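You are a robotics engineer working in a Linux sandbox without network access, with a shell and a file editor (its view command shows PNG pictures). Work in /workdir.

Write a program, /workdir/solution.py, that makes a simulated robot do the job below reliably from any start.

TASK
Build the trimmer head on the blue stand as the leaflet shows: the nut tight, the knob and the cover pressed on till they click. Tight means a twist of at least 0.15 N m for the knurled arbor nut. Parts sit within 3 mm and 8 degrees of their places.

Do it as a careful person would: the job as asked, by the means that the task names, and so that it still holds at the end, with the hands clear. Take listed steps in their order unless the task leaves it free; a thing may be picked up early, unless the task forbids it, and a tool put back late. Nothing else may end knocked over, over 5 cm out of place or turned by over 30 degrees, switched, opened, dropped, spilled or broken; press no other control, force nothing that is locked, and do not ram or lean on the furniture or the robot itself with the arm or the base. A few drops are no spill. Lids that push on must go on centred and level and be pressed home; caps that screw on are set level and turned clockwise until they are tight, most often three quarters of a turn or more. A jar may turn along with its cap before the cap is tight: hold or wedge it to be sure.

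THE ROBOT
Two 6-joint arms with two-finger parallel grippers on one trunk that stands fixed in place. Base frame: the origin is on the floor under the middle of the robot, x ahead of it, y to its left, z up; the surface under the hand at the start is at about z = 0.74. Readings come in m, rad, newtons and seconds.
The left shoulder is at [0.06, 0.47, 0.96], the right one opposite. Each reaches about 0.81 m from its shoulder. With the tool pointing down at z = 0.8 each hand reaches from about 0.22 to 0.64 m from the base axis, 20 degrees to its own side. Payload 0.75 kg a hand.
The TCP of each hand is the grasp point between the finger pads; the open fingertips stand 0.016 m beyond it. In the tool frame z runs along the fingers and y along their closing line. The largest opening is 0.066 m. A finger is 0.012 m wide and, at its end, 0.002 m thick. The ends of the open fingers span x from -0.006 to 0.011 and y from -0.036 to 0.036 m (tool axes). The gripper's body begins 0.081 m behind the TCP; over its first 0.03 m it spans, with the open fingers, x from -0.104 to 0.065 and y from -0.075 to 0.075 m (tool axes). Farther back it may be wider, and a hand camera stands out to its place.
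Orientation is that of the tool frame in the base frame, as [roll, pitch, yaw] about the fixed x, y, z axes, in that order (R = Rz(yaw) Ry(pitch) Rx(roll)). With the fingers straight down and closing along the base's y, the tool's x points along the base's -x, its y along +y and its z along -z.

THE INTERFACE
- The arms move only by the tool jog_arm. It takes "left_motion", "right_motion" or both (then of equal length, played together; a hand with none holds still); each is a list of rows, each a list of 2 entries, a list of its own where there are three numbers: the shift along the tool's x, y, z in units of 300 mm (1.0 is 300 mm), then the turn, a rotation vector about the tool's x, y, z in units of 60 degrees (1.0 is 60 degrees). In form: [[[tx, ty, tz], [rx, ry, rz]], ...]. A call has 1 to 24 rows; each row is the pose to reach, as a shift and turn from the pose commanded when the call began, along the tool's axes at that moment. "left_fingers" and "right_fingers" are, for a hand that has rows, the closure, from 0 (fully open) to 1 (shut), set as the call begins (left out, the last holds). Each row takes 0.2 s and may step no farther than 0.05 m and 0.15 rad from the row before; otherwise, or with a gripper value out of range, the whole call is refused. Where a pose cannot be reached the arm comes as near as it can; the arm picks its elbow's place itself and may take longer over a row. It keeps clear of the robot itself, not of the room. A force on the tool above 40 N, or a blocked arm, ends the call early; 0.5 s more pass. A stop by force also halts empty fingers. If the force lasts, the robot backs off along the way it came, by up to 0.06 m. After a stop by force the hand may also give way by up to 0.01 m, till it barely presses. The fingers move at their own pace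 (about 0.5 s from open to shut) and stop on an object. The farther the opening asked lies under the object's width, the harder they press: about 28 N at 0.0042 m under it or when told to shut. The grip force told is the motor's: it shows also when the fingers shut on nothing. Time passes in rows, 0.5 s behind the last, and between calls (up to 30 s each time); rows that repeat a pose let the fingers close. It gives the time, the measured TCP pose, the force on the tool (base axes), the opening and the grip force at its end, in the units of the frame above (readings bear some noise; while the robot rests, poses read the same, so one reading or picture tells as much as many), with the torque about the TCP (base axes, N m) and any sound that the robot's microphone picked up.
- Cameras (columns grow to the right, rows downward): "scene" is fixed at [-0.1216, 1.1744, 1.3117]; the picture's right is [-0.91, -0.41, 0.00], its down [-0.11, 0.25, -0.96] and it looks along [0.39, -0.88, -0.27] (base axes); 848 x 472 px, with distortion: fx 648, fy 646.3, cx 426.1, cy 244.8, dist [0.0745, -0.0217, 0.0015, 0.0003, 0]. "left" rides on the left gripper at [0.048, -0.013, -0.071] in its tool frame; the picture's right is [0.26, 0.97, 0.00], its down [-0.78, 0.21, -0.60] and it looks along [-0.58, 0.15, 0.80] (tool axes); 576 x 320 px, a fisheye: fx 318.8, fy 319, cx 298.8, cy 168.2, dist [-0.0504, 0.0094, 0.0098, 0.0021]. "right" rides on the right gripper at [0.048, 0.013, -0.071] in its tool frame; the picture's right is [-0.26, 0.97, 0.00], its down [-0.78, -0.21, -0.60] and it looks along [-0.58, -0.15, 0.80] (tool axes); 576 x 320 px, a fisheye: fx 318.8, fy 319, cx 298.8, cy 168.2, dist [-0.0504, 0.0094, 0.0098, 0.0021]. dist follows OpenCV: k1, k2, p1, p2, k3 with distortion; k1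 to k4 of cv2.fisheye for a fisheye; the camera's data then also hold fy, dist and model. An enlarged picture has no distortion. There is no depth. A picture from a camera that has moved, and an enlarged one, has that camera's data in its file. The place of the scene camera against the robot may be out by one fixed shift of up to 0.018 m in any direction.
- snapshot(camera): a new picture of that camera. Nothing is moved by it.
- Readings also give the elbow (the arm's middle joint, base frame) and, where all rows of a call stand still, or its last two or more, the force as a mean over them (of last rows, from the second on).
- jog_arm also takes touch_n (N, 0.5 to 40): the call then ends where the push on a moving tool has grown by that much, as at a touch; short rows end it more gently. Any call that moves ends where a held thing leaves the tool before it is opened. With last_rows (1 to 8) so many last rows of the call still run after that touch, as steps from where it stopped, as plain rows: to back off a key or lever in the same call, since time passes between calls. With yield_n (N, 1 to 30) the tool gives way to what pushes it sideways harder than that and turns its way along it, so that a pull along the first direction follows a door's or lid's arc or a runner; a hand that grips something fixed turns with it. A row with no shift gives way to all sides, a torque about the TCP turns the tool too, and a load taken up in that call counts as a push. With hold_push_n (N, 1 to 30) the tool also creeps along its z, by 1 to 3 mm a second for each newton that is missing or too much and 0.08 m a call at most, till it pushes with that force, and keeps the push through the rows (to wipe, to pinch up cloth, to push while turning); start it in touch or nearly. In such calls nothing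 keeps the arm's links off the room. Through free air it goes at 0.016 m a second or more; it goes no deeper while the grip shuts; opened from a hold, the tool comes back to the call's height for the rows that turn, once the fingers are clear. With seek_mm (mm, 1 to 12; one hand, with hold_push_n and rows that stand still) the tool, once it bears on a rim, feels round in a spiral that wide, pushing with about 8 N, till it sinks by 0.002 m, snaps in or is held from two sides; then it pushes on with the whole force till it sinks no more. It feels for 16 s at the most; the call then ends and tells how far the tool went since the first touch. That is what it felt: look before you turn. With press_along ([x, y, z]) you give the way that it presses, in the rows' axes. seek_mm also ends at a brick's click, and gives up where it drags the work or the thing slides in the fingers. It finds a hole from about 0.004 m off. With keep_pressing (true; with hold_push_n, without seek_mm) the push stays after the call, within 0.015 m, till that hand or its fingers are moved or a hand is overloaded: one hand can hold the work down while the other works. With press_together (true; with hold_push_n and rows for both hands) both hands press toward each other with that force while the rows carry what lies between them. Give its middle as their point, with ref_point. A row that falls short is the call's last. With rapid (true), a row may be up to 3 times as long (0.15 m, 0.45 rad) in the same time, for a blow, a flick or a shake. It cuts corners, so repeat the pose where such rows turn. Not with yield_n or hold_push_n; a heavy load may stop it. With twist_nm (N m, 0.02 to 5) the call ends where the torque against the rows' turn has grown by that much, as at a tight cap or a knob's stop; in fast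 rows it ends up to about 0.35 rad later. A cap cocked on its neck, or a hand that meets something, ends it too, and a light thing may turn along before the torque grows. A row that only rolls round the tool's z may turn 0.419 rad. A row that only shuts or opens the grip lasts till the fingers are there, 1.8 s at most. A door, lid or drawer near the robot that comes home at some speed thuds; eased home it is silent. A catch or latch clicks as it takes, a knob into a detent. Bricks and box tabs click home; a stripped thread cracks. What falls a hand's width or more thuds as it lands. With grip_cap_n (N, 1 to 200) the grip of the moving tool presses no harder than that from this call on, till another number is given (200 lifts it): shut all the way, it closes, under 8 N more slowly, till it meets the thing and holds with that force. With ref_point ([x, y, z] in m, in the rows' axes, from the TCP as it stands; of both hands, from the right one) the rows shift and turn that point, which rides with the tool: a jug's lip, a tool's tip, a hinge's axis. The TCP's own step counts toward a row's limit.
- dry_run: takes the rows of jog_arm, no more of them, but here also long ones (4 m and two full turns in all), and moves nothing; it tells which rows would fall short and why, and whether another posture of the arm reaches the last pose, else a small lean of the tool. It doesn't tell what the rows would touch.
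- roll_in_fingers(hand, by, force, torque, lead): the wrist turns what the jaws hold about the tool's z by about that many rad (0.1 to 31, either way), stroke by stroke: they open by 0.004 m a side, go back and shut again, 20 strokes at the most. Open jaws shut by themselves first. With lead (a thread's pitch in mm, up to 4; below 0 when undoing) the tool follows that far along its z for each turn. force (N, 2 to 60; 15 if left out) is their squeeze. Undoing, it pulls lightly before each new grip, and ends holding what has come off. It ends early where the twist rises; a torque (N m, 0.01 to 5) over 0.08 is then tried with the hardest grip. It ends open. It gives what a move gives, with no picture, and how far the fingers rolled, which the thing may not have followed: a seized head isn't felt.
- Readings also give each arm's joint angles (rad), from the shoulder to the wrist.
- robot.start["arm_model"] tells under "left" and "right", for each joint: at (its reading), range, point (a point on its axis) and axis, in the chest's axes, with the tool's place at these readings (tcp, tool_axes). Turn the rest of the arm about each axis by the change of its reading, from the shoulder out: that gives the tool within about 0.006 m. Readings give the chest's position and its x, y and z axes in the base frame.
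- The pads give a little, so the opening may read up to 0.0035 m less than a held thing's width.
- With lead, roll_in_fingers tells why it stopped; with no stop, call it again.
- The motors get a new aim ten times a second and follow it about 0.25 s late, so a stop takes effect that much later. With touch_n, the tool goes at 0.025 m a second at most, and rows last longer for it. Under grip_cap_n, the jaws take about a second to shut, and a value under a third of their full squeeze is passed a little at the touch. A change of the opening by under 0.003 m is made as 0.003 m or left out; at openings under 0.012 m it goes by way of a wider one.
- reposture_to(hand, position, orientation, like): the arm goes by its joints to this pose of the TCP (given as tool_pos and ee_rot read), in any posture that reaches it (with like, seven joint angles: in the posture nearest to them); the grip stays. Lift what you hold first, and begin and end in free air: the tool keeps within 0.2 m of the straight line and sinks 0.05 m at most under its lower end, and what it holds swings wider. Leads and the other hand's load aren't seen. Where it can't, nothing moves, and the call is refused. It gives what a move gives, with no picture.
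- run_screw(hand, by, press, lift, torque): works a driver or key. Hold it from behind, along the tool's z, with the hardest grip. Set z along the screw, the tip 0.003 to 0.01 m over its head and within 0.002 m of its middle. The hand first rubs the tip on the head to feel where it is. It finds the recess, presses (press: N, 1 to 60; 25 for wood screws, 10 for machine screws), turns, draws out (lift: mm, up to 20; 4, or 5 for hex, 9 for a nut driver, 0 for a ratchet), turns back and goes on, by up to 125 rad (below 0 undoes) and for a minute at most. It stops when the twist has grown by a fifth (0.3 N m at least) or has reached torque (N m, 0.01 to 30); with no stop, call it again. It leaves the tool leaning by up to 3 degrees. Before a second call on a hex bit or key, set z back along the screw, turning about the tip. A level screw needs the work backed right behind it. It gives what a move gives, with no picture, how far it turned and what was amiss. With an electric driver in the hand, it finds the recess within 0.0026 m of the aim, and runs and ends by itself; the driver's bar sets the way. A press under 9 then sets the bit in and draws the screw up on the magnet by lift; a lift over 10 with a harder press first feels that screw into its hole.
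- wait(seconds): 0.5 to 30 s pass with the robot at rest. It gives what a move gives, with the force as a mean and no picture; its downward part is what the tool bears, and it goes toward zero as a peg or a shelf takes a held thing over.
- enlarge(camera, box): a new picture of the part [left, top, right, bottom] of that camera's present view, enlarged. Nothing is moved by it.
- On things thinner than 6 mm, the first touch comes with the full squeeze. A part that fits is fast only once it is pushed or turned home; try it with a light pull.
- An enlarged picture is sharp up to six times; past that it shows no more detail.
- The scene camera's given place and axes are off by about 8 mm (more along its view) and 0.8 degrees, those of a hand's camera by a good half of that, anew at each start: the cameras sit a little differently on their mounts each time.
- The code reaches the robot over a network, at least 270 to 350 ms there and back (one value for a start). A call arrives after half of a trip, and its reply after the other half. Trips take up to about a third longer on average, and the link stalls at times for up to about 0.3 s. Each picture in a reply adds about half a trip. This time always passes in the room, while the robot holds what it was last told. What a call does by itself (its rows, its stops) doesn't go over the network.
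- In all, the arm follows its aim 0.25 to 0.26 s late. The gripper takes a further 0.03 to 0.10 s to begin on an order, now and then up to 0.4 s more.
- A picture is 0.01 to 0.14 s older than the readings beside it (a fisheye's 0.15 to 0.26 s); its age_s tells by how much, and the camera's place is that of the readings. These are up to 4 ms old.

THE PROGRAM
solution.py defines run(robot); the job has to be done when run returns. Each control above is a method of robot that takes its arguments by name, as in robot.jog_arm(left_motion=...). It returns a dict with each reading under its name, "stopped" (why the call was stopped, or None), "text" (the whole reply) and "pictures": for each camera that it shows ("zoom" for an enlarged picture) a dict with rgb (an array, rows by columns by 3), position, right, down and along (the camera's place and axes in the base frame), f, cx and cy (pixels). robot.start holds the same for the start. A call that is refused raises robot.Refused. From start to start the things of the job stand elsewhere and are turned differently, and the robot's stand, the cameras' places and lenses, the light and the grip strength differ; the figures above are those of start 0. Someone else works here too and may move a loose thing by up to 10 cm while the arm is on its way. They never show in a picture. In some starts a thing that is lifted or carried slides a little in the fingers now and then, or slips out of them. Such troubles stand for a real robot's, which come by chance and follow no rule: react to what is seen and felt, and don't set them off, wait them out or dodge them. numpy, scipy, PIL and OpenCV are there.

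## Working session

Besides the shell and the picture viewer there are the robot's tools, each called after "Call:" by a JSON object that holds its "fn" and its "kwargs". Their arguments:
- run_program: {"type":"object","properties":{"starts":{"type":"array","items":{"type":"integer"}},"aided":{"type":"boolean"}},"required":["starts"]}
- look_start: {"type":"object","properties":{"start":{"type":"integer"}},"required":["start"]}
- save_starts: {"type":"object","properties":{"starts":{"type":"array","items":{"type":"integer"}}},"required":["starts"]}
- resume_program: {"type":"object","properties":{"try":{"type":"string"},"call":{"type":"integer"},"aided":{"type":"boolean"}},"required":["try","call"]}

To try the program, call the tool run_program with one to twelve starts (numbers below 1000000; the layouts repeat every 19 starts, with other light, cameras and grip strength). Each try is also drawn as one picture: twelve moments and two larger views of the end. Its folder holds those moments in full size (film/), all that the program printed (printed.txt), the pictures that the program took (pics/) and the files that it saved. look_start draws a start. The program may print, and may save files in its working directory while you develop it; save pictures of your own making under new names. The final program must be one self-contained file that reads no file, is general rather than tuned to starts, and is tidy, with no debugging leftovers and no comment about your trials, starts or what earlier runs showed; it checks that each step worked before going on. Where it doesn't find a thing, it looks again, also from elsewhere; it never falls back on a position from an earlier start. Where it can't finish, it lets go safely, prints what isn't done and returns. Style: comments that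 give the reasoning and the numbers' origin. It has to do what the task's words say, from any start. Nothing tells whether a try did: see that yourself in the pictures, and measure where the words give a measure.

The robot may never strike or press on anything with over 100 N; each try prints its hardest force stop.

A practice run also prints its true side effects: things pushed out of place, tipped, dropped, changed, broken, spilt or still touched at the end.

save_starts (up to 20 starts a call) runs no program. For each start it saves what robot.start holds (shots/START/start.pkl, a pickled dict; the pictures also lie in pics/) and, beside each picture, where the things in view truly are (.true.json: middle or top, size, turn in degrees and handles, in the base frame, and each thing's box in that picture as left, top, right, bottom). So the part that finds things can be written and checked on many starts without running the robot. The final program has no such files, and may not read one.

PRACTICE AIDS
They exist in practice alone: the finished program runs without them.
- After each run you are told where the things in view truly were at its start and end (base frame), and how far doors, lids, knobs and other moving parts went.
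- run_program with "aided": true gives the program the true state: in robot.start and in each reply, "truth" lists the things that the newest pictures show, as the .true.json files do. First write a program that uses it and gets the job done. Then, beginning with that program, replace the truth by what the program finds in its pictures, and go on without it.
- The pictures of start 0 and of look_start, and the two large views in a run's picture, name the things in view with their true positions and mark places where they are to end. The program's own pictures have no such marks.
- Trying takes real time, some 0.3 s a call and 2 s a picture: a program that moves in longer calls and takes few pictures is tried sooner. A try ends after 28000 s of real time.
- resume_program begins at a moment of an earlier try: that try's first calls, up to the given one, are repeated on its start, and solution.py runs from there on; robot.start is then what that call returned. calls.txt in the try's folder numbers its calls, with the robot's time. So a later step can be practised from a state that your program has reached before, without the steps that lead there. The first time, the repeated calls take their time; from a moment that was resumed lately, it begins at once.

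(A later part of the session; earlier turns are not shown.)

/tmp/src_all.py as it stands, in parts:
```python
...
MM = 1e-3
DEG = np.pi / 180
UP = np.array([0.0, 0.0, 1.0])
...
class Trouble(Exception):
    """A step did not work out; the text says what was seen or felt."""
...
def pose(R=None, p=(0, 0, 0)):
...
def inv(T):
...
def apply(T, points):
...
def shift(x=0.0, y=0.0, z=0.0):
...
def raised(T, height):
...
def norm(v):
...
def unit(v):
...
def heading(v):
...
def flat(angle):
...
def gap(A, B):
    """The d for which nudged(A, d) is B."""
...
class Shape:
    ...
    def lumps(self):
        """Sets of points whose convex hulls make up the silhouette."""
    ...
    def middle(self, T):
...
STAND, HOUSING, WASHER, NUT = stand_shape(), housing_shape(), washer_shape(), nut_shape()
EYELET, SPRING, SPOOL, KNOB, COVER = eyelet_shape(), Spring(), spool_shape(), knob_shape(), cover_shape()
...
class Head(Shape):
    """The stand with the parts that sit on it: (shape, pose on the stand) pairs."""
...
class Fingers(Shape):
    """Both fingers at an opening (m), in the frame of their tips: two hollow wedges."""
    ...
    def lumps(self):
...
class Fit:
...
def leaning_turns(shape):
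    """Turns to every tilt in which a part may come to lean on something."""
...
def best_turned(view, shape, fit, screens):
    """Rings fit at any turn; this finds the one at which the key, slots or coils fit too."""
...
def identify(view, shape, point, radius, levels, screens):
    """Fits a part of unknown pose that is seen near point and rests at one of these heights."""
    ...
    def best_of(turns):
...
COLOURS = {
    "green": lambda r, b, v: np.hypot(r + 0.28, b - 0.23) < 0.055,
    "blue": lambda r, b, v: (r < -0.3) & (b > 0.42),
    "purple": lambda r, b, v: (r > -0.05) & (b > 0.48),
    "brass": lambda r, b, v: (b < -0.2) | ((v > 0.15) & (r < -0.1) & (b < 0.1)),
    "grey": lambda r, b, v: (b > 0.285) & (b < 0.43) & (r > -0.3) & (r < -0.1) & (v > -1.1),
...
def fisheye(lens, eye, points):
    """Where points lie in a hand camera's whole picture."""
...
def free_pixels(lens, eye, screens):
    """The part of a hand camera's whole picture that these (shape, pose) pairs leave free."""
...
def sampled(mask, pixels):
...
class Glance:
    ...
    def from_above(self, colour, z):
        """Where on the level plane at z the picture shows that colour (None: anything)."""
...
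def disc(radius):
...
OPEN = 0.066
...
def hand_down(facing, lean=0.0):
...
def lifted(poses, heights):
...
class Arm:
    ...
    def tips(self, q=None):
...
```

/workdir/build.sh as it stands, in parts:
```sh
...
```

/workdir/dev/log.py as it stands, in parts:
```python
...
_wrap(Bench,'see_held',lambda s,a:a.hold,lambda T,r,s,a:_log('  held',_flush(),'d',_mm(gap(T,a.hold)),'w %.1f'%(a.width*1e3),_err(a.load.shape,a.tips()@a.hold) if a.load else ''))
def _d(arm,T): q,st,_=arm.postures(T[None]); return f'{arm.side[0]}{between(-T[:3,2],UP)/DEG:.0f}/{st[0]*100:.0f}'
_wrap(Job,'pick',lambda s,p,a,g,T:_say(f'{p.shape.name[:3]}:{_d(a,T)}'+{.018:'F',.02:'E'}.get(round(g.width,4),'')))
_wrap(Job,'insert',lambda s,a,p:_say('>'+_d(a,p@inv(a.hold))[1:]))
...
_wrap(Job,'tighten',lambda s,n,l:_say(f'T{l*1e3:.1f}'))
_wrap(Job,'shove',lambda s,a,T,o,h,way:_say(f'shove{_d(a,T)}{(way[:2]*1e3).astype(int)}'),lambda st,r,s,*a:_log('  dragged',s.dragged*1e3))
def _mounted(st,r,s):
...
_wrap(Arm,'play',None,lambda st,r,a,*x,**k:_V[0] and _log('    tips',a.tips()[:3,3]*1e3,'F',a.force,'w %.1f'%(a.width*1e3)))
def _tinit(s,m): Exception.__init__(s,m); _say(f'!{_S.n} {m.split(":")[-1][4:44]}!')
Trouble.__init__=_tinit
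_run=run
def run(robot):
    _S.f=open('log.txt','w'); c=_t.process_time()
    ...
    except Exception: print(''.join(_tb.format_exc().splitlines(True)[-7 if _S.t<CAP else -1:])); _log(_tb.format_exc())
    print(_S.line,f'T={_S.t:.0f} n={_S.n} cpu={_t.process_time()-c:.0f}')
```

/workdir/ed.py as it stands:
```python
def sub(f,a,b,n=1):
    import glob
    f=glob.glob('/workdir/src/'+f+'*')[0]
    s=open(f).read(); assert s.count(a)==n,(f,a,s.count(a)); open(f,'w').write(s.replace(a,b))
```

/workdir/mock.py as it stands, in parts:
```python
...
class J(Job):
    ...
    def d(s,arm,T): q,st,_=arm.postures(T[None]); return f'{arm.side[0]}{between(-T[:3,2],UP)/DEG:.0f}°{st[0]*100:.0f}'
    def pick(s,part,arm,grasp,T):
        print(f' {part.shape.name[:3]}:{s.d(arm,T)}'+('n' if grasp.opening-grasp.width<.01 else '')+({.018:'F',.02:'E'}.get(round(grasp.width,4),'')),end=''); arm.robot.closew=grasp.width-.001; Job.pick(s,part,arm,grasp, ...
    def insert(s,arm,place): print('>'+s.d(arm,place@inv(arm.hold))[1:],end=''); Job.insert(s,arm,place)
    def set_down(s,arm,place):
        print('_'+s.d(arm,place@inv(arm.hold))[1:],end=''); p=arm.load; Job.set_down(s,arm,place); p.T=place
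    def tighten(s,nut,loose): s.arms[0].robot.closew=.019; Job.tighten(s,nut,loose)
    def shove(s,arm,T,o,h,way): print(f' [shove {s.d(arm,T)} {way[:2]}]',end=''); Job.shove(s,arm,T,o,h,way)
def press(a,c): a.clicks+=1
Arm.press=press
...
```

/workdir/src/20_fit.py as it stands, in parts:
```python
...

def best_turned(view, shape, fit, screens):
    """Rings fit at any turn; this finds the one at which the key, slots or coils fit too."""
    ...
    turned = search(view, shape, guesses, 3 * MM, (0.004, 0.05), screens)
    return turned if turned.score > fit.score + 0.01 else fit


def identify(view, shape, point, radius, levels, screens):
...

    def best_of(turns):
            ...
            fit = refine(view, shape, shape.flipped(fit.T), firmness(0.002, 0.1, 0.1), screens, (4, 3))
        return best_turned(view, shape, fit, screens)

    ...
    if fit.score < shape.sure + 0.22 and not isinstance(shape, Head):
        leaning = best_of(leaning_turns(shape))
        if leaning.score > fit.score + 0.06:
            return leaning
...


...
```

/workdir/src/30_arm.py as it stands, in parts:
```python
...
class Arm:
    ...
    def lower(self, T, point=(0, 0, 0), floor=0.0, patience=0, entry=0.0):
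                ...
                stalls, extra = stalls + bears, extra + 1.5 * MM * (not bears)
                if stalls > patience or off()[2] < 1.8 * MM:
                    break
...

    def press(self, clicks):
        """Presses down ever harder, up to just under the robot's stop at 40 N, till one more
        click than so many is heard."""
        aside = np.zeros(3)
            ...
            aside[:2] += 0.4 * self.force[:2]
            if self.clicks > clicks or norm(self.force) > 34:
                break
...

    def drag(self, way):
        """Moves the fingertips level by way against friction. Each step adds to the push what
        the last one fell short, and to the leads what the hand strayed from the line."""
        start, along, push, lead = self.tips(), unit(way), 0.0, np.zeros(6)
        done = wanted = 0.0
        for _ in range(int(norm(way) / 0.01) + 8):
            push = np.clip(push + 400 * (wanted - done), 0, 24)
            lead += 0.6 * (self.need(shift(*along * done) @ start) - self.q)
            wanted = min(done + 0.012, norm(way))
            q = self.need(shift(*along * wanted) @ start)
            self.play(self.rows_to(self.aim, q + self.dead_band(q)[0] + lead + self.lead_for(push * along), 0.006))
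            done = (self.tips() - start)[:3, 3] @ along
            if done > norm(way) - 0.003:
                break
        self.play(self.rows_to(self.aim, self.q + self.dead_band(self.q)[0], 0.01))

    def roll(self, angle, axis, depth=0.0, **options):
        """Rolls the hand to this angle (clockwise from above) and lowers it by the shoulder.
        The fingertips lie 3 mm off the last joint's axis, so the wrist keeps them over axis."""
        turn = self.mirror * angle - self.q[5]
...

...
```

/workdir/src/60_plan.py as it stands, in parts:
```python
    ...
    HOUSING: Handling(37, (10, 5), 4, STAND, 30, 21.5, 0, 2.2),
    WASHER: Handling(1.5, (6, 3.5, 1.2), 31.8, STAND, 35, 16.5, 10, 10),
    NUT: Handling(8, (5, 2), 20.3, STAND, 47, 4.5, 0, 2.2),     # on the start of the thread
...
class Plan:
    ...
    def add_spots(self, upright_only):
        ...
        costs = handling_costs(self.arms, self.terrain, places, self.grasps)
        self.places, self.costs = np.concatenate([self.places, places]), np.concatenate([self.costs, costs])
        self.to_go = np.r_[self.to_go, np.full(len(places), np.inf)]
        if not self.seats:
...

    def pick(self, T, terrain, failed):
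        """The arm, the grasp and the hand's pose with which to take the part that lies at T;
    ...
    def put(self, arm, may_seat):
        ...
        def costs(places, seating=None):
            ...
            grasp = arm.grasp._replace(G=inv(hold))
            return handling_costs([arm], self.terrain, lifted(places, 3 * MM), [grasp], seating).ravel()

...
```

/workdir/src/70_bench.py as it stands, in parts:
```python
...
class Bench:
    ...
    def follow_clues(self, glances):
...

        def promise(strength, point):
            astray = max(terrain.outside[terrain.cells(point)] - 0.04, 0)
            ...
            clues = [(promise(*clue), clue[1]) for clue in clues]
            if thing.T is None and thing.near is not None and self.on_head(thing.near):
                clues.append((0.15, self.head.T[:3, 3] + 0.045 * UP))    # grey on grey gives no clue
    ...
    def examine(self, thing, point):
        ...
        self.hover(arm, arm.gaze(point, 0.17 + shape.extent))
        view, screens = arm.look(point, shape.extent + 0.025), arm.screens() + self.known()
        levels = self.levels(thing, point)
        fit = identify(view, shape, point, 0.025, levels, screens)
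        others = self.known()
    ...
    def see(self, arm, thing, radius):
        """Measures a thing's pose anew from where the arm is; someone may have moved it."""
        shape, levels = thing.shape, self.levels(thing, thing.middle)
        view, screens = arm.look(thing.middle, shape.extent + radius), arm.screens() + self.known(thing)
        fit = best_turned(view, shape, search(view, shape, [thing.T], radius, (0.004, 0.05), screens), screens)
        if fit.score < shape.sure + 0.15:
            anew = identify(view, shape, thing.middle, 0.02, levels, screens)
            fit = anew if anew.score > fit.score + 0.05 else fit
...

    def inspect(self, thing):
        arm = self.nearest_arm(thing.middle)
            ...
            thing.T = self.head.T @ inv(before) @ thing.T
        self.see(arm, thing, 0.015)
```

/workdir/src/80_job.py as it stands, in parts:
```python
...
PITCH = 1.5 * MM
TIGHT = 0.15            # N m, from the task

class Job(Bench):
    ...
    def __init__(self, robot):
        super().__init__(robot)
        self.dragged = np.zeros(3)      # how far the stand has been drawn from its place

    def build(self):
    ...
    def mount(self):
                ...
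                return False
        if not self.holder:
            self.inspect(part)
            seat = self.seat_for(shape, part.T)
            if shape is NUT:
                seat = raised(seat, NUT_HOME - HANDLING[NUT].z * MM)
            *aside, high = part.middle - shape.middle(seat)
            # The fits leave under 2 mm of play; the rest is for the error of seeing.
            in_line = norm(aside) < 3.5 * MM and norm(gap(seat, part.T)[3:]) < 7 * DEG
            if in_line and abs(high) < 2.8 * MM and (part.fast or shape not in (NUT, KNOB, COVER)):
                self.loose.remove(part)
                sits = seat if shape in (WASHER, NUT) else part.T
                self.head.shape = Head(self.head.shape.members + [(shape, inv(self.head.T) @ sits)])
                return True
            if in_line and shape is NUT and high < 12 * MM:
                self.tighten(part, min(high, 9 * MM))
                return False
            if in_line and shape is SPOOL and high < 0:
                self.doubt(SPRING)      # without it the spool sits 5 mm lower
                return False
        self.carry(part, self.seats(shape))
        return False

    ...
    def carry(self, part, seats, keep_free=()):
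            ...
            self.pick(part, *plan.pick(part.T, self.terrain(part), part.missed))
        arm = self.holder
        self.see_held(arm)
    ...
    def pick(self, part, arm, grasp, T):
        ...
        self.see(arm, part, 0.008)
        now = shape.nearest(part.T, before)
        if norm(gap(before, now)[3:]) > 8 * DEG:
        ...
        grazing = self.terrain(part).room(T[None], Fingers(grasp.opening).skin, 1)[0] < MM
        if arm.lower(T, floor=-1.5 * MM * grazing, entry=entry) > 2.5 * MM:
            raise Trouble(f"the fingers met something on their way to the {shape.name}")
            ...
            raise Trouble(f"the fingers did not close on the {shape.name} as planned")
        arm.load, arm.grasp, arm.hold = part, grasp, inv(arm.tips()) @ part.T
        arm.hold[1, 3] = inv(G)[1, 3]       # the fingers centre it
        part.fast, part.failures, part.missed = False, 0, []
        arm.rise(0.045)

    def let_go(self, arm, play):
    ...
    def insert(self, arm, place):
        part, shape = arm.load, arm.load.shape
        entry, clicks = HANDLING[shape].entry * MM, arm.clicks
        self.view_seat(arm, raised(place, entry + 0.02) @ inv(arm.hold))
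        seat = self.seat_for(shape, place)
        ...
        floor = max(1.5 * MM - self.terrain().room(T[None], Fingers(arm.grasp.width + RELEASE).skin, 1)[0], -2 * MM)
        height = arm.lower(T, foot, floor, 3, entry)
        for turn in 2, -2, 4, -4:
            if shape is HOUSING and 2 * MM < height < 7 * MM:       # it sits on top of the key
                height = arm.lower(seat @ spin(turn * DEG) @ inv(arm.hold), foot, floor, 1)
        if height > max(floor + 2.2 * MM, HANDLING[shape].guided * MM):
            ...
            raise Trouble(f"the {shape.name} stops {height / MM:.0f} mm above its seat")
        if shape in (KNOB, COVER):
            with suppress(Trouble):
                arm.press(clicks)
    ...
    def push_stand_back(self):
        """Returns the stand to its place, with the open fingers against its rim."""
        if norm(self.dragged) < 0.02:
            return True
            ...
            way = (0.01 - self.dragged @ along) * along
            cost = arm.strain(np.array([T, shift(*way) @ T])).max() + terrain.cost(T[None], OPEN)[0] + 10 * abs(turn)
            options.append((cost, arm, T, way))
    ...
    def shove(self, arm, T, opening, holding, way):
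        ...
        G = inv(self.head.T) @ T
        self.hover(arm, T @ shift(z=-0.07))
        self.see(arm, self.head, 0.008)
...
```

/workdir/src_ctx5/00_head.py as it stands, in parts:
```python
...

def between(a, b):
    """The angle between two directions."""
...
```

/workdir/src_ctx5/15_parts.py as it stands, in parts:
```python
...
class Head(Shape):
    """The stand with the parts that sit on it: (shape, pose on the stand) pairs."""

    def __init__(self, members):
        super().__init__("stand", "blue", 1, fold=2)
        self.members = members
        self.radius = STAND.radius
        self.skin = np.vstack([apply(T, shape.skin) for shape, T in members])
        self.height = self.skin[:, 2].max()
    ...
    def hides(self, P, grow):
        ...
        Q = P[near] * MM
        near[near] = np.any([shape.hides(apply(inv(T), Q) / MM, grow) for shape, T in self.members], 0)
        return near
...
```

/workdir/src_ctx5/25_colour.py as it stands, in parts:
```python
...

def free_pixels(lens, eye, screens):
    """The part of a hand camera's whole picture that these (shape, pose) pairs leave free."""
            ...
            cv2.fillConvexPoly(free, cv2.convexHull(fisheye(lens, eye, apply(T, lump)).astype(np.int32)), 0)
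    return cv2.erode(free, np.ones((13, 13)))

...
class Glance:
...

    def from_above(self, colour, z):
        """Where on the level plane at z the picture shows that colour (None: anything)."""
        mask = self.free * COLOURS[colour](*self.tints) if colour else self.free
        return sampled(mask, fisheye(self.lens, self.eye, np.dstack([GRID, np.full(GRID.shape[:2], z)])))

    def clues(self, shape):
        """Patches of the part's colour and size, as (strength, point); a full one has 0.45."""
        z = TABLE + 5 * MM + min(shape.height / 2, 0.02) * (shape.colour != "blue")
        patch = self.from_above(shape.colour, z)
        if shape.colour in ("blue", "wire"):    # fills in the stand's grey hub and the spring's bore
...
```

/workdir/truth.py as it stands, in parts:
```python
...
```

View /workdir/v/a.png

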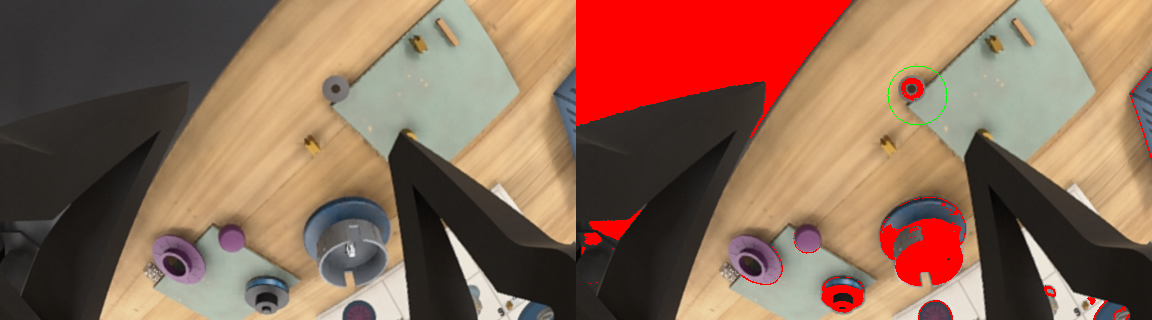

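```bash
cd /workdir && grep -E "## hou|see l (hou|sta)|## >" runs/031_start1/log.txt | sed 's/  */ /g' | awk '/## hou/{n++} n>=1' | sed -n 3,14p | sed -E 's/(sta|hou)0[^ ]* (sta|hou)/\1/' | cut -c1-125; grep -E "lower" runs/031_start1/log.txt | awk -F'[][ ]' '$2>170 && $2<250' | sed 's/  */ /g' | rev | cut -c1-100 | rev
```

```text
[183 425] ## >13/50
[185 429] see l sta0.81/54 d [-0.2 -1.6 -1.5 -0.1 -0. 35. ] err [ 2.8 1.7 -0.4] tilt 0/0 yaw 31/175 
[199 458] see l sta0.61/303 sta0.61/306 sta0.60/304 d [ 0.6 0.2 0.1 -0. -0. -0.2] err [ 3.4 2. -0.3] tilt 0/0 yaw 31/175 
[200 458] see l hou0.78/501 d [-0.4 0.5 4.5 0.1 -0. -0.6] err [ 4. 2.5 -0.5] tilt 0/0 yaw 30/-150 
[200 458] ## hou:l0/52
[202 465] see l hou0.74/466 d [-0.3 -0. -0.1 0. -0. -0. ] err [ 3.6 2.4 -0.6] tilt 0/0 yaw 30/-150 
[216 495] ## >1/51
[218 497] see l sta0.70/52 d [-0.5 -0.4 0.6 0. 0. -0. ] err [2.9 1.6 0.4] tilt 0/0 yaw 31/175 
[237 545] see l sta0.62/288 sta0.61/294 sta0.61/289 d [ 0.7 0.7 -0.6 0.1 -0. -41.2] err [ 3.6 2.3 -0.3] tilt 0/0 yaw -11/175 
[238 545] see l hou0.77/502 d [ 0.9 -0.8 4.4 -0. 0. 41. ] err [3.5 2.5 0.4] tilt 0/0 yaw 30/-150 
[238 545] ## hou:l0/51
[240 552] see l hou0.77/319 d [ 0.2 0.3 -0.1 -0.1 -0. 0.1] err [3.7 2.8 0.3] tilt 0/0 yaw 30/-150 bash: rev: command not found
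bash: rev: command not found
```

```bash
cd /workdir && cat > /tmp/e.py <<'E'
from ed import sub
def between(f,a,b,new):
    import glob
    f=glob.glob('/workdir/src/'+f+'*')[0]; s=open(f).read(); i=s.index(a); j=s.index(b,i); open(f,'w').write(s[:i]+new+s[j:])
# fit
sub('20','def best_turned(view, shape, fit, screens):','def best_turned(view, shape, fit, screens, margin):')
sub('20','turned.score > fit.score + 0.01','turned.evidence > fit.evidence + margin')
sub('20','return best_turned(view, shape, fit, screens)','return best_turned(view, shape, fit, screens, 0)')
sub('20','''        leaning = best_of(leaning_turns(shape))
''','''        # Seen edge-on, a washer would fit any seam of the table.
        leaning = best_of([R for R in leaning_turns(shape) if shape is not WASHER or abs(R[:, 2] @ unit(ray)) > 0.5])
''')
# colour
sub('25','def free_pixels(lens, eye, screens):','def free_pixels(lens, eye, screens, margin=6):')
sub('25','cv2.erode(free, np.ones((13, 13)))','cv2.erode(free, disc(margin))')
sub('25','''    def from_above(self, colour, z):
        """Where on the level plane at z the picture shows that colour (None: anything)."""
        mask = self.free * COLOURS[colour](*self.tints) if colour else self.free
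''','''    def from_above(self, colour, z, known=()):
        """Where on the level plane at z the picture shows that colour (None: anything)."""
        mask = self.free * free_pixels(self.lens, self.eye, known, 2)
        if colour:
            mask *= COLOURS[colour](*self.tints)
''')
sub('25','''    def clues(self, shape):
        """Patches of the part's colour and size, as (strength, point); a full one has 0.45."""''','''    def clues(self, shape, known=()):
        """Patches of the part's colour and size that belong to nothing known, as (strength,
        point); a full one has 0.45."""''')
sub('25','patch = self.from_above(shape.colour, z)','patch = self.from_above(shape.colour, z, known)')
# parts
sub('15','''    """The stand with the parts that sit on it: (shape, pose on the stand) pairs."""

    def __init__(self, members):''','''    """The stand with the parts that sit on it: (shape, pose on the stand) pairs. Guests are
    parts whose seating is still to be seen; they only hide the others."""

    def __init__(self, members, guests=()):''')
sub('15','''        self.members = members
''','''        self.members, self.solids = members, [*members, *guests]
''')
sub('15','apply(T, shape.skin) for shape, T in members]','apply(T, shape.skin) for shape, T in self.solids]')
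sub('15','grow) for shape, T in self.members], 0)','grow) for shape, T in self.solids], 0)')
# bench
between('70','        def promise(strength, point):','            if thing.T is None and thing.near is not None and self.on_head','''        def promise(thing, strength, point):
            astray = max(terrain.outside[terrain.cells(point)] - 0.04, 0)
            nearby = 0 if thing.near is None else max(0.2 - norm((point - thing.near)[:2]), 0)
            return strength - 3 * astray + nearby

        # Big things first: once they are known, they give no false clues to small ones.
        for thing in sorted(self.lying(), key=lambda thing: -thing.shape.radius):
            clues = [(promise(thing, *clue), clue[1]) for glance in glances if thing.T is None
                     for clue in glance.clues(thing.shape, self.known())]
''')
sub('70','''        view, screens = arm.look(point, shape.extent + 0.025), arm.screens() + self.known()
        levels = self.levels(thing, point)
        fit = identify(view, shape, point, 0.025, levels, screens)''','''        radius, levels = max(0.025, 0.85 * shape.radius), self.levels(thing, point)
        view, screens = arm.look(point, shape.extent + radius), arm.screens() + self.known()
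        fit = identify(view, shape, point, radius, levels, screens)''')
between('70','        shape, levels = thing.shape, self.levels(thing, thing.middle)','        if fit.score < shape.sure + 0.15:','''        shape, levels, others = thing.shape, self.levels(thing, thing.middle), self.known(thing)
        if thing is self.head:
            shape = Head(shape.members, [(guest, inv(thing.T) @ T) for guest, T in others if self.on_head(T[:3, 3])])
        view, screens = arm.look(shape.middle(thing.T), shape.extent + radius), arm.screens() + others
        fit = search(view, shape, [thing.T], radius, (0.004, 0.05), screens)
        fit = best_turned(view, shape, fit, screens, 12)
''')
sub('70','anew = identify(view, shape, thing.middle, 0.02, levels, screens)','anew = identify(view, shape, shape.middle(thing.T), radius + 0.015, levels, screens)')
sub('70','''    def inspect(self, thing):''','''    def inspect(self, thing, radius=0.015):''')
sub('70','''        self.see(arm, thing, 0.015)
''','''        self.see(arm, thing, radius)

    def see_before(self, arm, thing, T, back):
        """Looks at a thing from as near to the hand's working pose T as has it in sight, so that
        the arm's errors are the same in seeing and in working."""
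        poses = np.array([T @ shift(z=-back - more) for more in (0, 0.03, 0.06, 0.1)] + [arm.gaze(thing.middle, 0.2)])
        poses = np.array([arm.drawn_in(at, 0.585) for at in lifted(poses, arm.headroom(poses, self.terrain()))])
        camera = inv(arm.tips()) @ arm.eye()
        free = free_pixels(arm.lens, camera, [(Fingers(OPEN), np.eye(4))])
        points = apply(thing.T, thing.shape.lumps[0][::5])
        seen = sampled(free, np.array([fisheye(arm.lens, at @ camera, points) for at in poses])).mean(1)
        away = np.linalg.norm((poses - T)[:, :3, 3], axis=1) + [0, 0, 0, 0, 0.2]
        self.hover(arm, poses[np.argmax(np.minimum(seen, 0.7) - away + arm.postures(poses)[2])])
        self.see(arm, thing, 0.008)
''')
# arm
sub('30','''                if stalls > patience or off()[2] < 1.8 * MM:''','''                if stalls > patience or (engaged and off()[2] < 1.8 * MM):''')
between('30','    def drag(self','    def roll(self','''    def drag(self, way):
        """Moves the fingertips level by way against friction, and gives the way they came. Each
        step adds to the push what the last fell short, and to the leads what the hand strayed."""
        start, along, push, lead = self.tips(), unit(way), 4.0, np.zeros(6)
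        done = wanted = 0.0
        with suppress(Trouble):
            for _ in range(int(norm(way) / 0.01) + 8):
                push = np.clip(push + np.clip(300 * (wanted - done), -1, 3), 0, 22)
                lead = 0.85 * lead + 0.5 * (self.need(shift(*along * done) @ start) - self.q)
                wanted = min(done + 0.012, norm(way))
                q = self.need(shift(*along * wanted) @ start)
                self.play(self.rows_to(self.aim, q + self.dead_band(q)[0] + lead + self.lead_for(push * along), 0.006))
                done = (self.tips() - start)[:3, 3] @ along
                if done > norm(way) - 0.003 or self.tips()[2, 3] > start[2, 3] + 6 * MM or norm(self.force) > 27:
                    break
        self.play(self.rows_to(self.aim, self.q + self.dead_band(self.q)[0], 0.01))
        return (self.tips() - start)[:3, 3] * [1, 1, 0]

''')
# plan
sub('60','''        self.places, self.costs = np.concatenate([self.places, places]), np.concatenate([self.costs, costs])
''','''        # A washer is gripped so deep that the fingertips land first; it drops the last bit.
        laying = handling_costs(self.arms, self.terrain, lifted(places, 4 * MM), self.grasps) if self.shape is WASHER else costs
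        self.places, self.costs = np.concatenate([self.places, places]), np.concatenate([self.costs, laying])
''')
sub('60','lifted(places, 3 * MM), [grasp], seating)','lifted(places, (6 if self.shape is WASHER else 3) * MM), [grasp], seating)')
sub('60','Handling(1.5, (6, 3.5, 1.2),','Handling(1.5, (6, 4.5, 1.2),')
# job
sub('80','''        self.dragged = np.zeros(3)      # how far the stand has been drawn from its place
''','''        self.home = None        # the stand's place, once it has been drawn from there
''')
between('80','''        if not self.holder:
            self.inspect(part)
            seat''','            if in_line and shape is NUT','''        if not self.holder:
            if shape is HOUSING and not self.on_head(part.middle):
                self.inspect(self.head)     # the housing in the hand will hide the key
            self.inspect(part)
            seat = self.seat_for(shape, part.T)
            if shape is NUT:
                seat = raised(seat, NUT_HOME - HANDLING[NUT].z * MM)
            *aside, high = part.middle - shape.middle(seat)
            # The fits leave under 2 mm of play; the rest is for the error of seeing.
            in_line = norm(aside) < 3.5 * MM and norm(gap(seat, part.T)[3:]) < 7 * DEG
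            down = abs(high) < (6 if shape in SNAPPING else 2.8) * MM
            if in_line and down and (part.fast or shape not in (NUT, *SNAPPING)):
                self.loose.remove(part)
                sits = seat if shape in (WASHER, NUT) else part.T
                self.head.shape = Head(self.head.shape.members + [(shape, inv(self.head.T) @ sits)])
                return True
            if in_line and down and shape in SNAPPING:
                arm = self.take(part, Plan(self.arms, shape, self.terrain(part), [seat]))
                self.snap_on(arm)
                return False
''')
between('80','        if not self.holder:\n            self.pick(','        arm = self.holder','''        if not self.holder:
            part.failures *= self.on_head(part.middle)
            self.take(part, plan).rise(0.045)
''')
between('80','    def pick(self','        now = shape.nearest','''    def take(self, part, plan):
        """Grips a part where it lies, and gives the arm."""
        arm, grasp, T = plan.pick(part.T, self.terrain(part), part.missed)
        shape, G, before = part.shape, inv(part.T) @ T, part.T
        self.see_before(arm, part, T, 0.045)
''')
sub('80','floor=-1.5 * MM * grazing','floor=-(4 if grazing else 0.5) * MM')
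sub('80','''        part.fast, part.failures, part.missed = False, 0, []
        arm.rise(0.045)
''','''        part.fast, part.missed = False, []
        return arm
''')
sub('80','''        entry, clicks = HANDLING[shape].entry * MM, arm.clicks
''','''        entry = HANDLING[shape].entry * MM
''')
sub('80','''        height = arm.lower(T, foot, floor, 3, entry)
''','''        arm.clicks = 0
        height = arm.lower(T, foot, floor, 3, entry)
''')
sub('80','foot, floor, 1)','foot, floor, 1, entry)')
sub('80','''        arm.load, arm.grasp, arm.hold = part, grasp, inv(arm.tips()) @ part.T
''','''        arm.load, arm.grasp, arm.hold, arm.clicks = part, grasp, inv(arm.tips()) @ part.T, 0
''')
between('80','        if shape in (KNOB, COVER):\n            with suppress','    def tighten','''        if shape in SNAPPING:
            self.snap_on(arm)
        else:
            self.let_go(arm, RELEASE)
        part.T = seat

    def snap_on(self, arm):
        part = arm.load
        with suppress(Trouble):
            arm.press()
        part.fast = arm.clicks > 0
        if arm.load:
            self.let_go(arm, RELEASE)

''')
sub('80','TIGHT = 0.15 ','SNAPPING = KNOB, COVER\nTIGHT = 0.15 ')
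sub('30','''    def press(self, clicks):
        """Presses down ever harder, up to just under the robot's stop at 40 N, till one more
        click than so many is heard."""''','''    def press(self):
        """Presses down ever harder, up to just under the robot's stop at 40 N, till it clicks."""''')
sub('30','if self.clicks > clicks or','if self.clicks or')
between('80','        if norm(self.dragged) < 0.02:','            cost = arm.strain','''        if self.home is None or norm(self.home - self.head.T[:3, 3]) < 0.025:
            return True
        self.inspect(self.head)
        back, terrain, options = self.home - self.head.T[:3, 3], self.terrain(), []
        for arm, turn, lean in product(self.arms, np.linspace(-0.8, 0.8, 9), (0.45, 0.32, 0.2, 0.1, 0)):
            along = flat(heading(back) + turn)
            # The open fingers touch the rim when their tips are 62 mm from the stand's axis.
            T = pose(hand_down(heading(along), lean), self.head.T[:3, 3] - 0.072 * along + 4.5 * MM * UP)
            way = (0.01 + back @ along) * along
''')
between('80','''        self.hover(arm, T @ shift(z=-0.07))''','def run(robot)','''        self.see_before(arm, self.head, T, 0.07)
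        before = self.head.T
        if self.home is None:
            self.home = before[:3, 3]
        arm.grip(opening)
        self.move(arm, raised(before @ G, 0.019))
        if arm.lower(before @ G, entry=0.011) > 3.5 * MM:
            raise Trouble("the fingers met something on their way to the stand")
        arm.grip(holding)
        self.head.T = shift(*arm.drag(way)) @ before
        arm.grip(opening)
        if holding:
            arm.line_to(shift(*-6 * MM * unit(way)) @ arm.tips())
        arm.rise(0.03)
        self.inspect(self.head, 0.035)


''')
E
PYTHONPATH=. python3 /tmp/e.py && python3 - <<'E'
s=open('/tmp/e.py').read(); a=s.index('def between'); b=s.index('# fit')
open('/workdir/ed.py','a').write('\n'+s[a:b])
s=open('/workdir/dev/log.py').read()
s=s.replace("""_wrap(Job,'pick',lambda s,p,a,g,T:_say(f'{p.shape.name[:3]}:{_d(a,T)}'+{.018:'F',.02:'E'}.get(round(g.width,4),'')))""","""_wrap(Plan,'pick',None,lambda st,r,p,*x:r and _say(f'{p.shape.name[:3]}:{_d(r[0],r[2])}'+{.018:'F',.02:'E'}.get(round(r[1].width,4),'')))""")
s=s.replace("_log('  dragged',s.dragged*1e3)","s.head.T is not None and s.home is not None and _log('  dragged',(s.head.T[:3,3]-s.home)*1e3)")
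s=s.replace("return f'{arm.side[0]}{between(-T[:3,2],UP)/DEG:.0f}/{st[0]*100:.0f}'","return f'{arm.side[0]}{between(-T[:3,2],UP)/DEG:.0f}'")
s=s.replace("""_say(f'!{_S.n} {m.split(":")[-1][4:44]}!')""","""_say(f'!{_S.n} {m.split(":")[-1][4:30]}!')""")
s=s.replace("    print(_S.line,","    _log('LINE',_S.line); import re; print(re.sub(r' \\w\\w\\w:[lr]\\d+ >\\d+( T9.0)?\\+','+',_S.line),")
open('/workdir/dev/log.py','w').write(s)
s=open('/workdir/mock.py').read()
a=s.index('    def pick(s,part'); b=s.index('    def insert(s')
s=s[:a]+s[b:]
s=s.replace("def press(a,c): a.clicks+=1","""_pick=Plan.pick
def pick(p,*x):
    arm,grasp,T=r=_pick(p,*x); print(f' {p.shape.name[:3]}:{J.d(0,arm,T)}'+('n' if grasp.opening-grasp.width<.01 else '')+({.018:'F',.02:'E'}.get(round(grasp.width,4),'')),end=''); arm.robot.closew=grasp.width-.001; return r
Plan.pick=pick
def press(a): a.clicks+=1""").replace("Job.tighten(s,nut,loose)","Job.tighten(s,nut,loose); nut.fast=True")
open('/workdir/mock.py','w').write(s)
E
./build.sh dev/log.py; python3 mock.py 3 12 1 2>&1 | tail -8 | cut -c1-420
```

```text
3: [shove r20°54 [-0.08  0.  ]] hou:l20°47>20°54 was:l20°37>20°54 nut:l20°47>20°54 eye:l20°52>20°54 eye:l0°49_0°51 eye:r10°54>10°49 spr:r10°40>9°52 spo:r20°53>20°48 kno:r10°38>10°52 cov:r10°46>10°52 [shove r11°49 [0.09  0.002]] [shove r6°50 [0.068 0.006]] [shove r6°50 [0.046 0.01 ]]  T=1436 calls=580 cpu=21
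12: hou:r30°59>30°44 was:l0°52_0°55 was:r0°54>0°50 nut:r0°55>0°50 eye:r30°58_30°48 eye:r50°54>40°40 eye:r0°53>0°48 spr:r10°24>11°54 spo:r0°39>1°51 kno:r10°28>11°54 cov:r0°35>0°51  T=1323 calls=514 cpu=27
1: [shove l30°56 [-0.14 -0.01]] hou:l0°53>0°54 was:l10°35>10°54 nut:l10°48>10°54 eye:l0°39_0°48 eye:l50°47>40°50 eye:l10°50>10°52 spr:r10°32>10°52 spo:r10°54>10°52 kno:r10°43>10°53 cov:r10°39>10°52 [shove r18°48 [0.15  0.011]] [shove r18°48 [0.127 0.014]] [shove r26°47 [0.104 0.016]] [shove r18°49 [0.083 0.019]] [shove r18°49 [0.061 0.02 ]] [shove r18°49 [0.041 0.019]]  T=1569 calls=631 cpu=27
```

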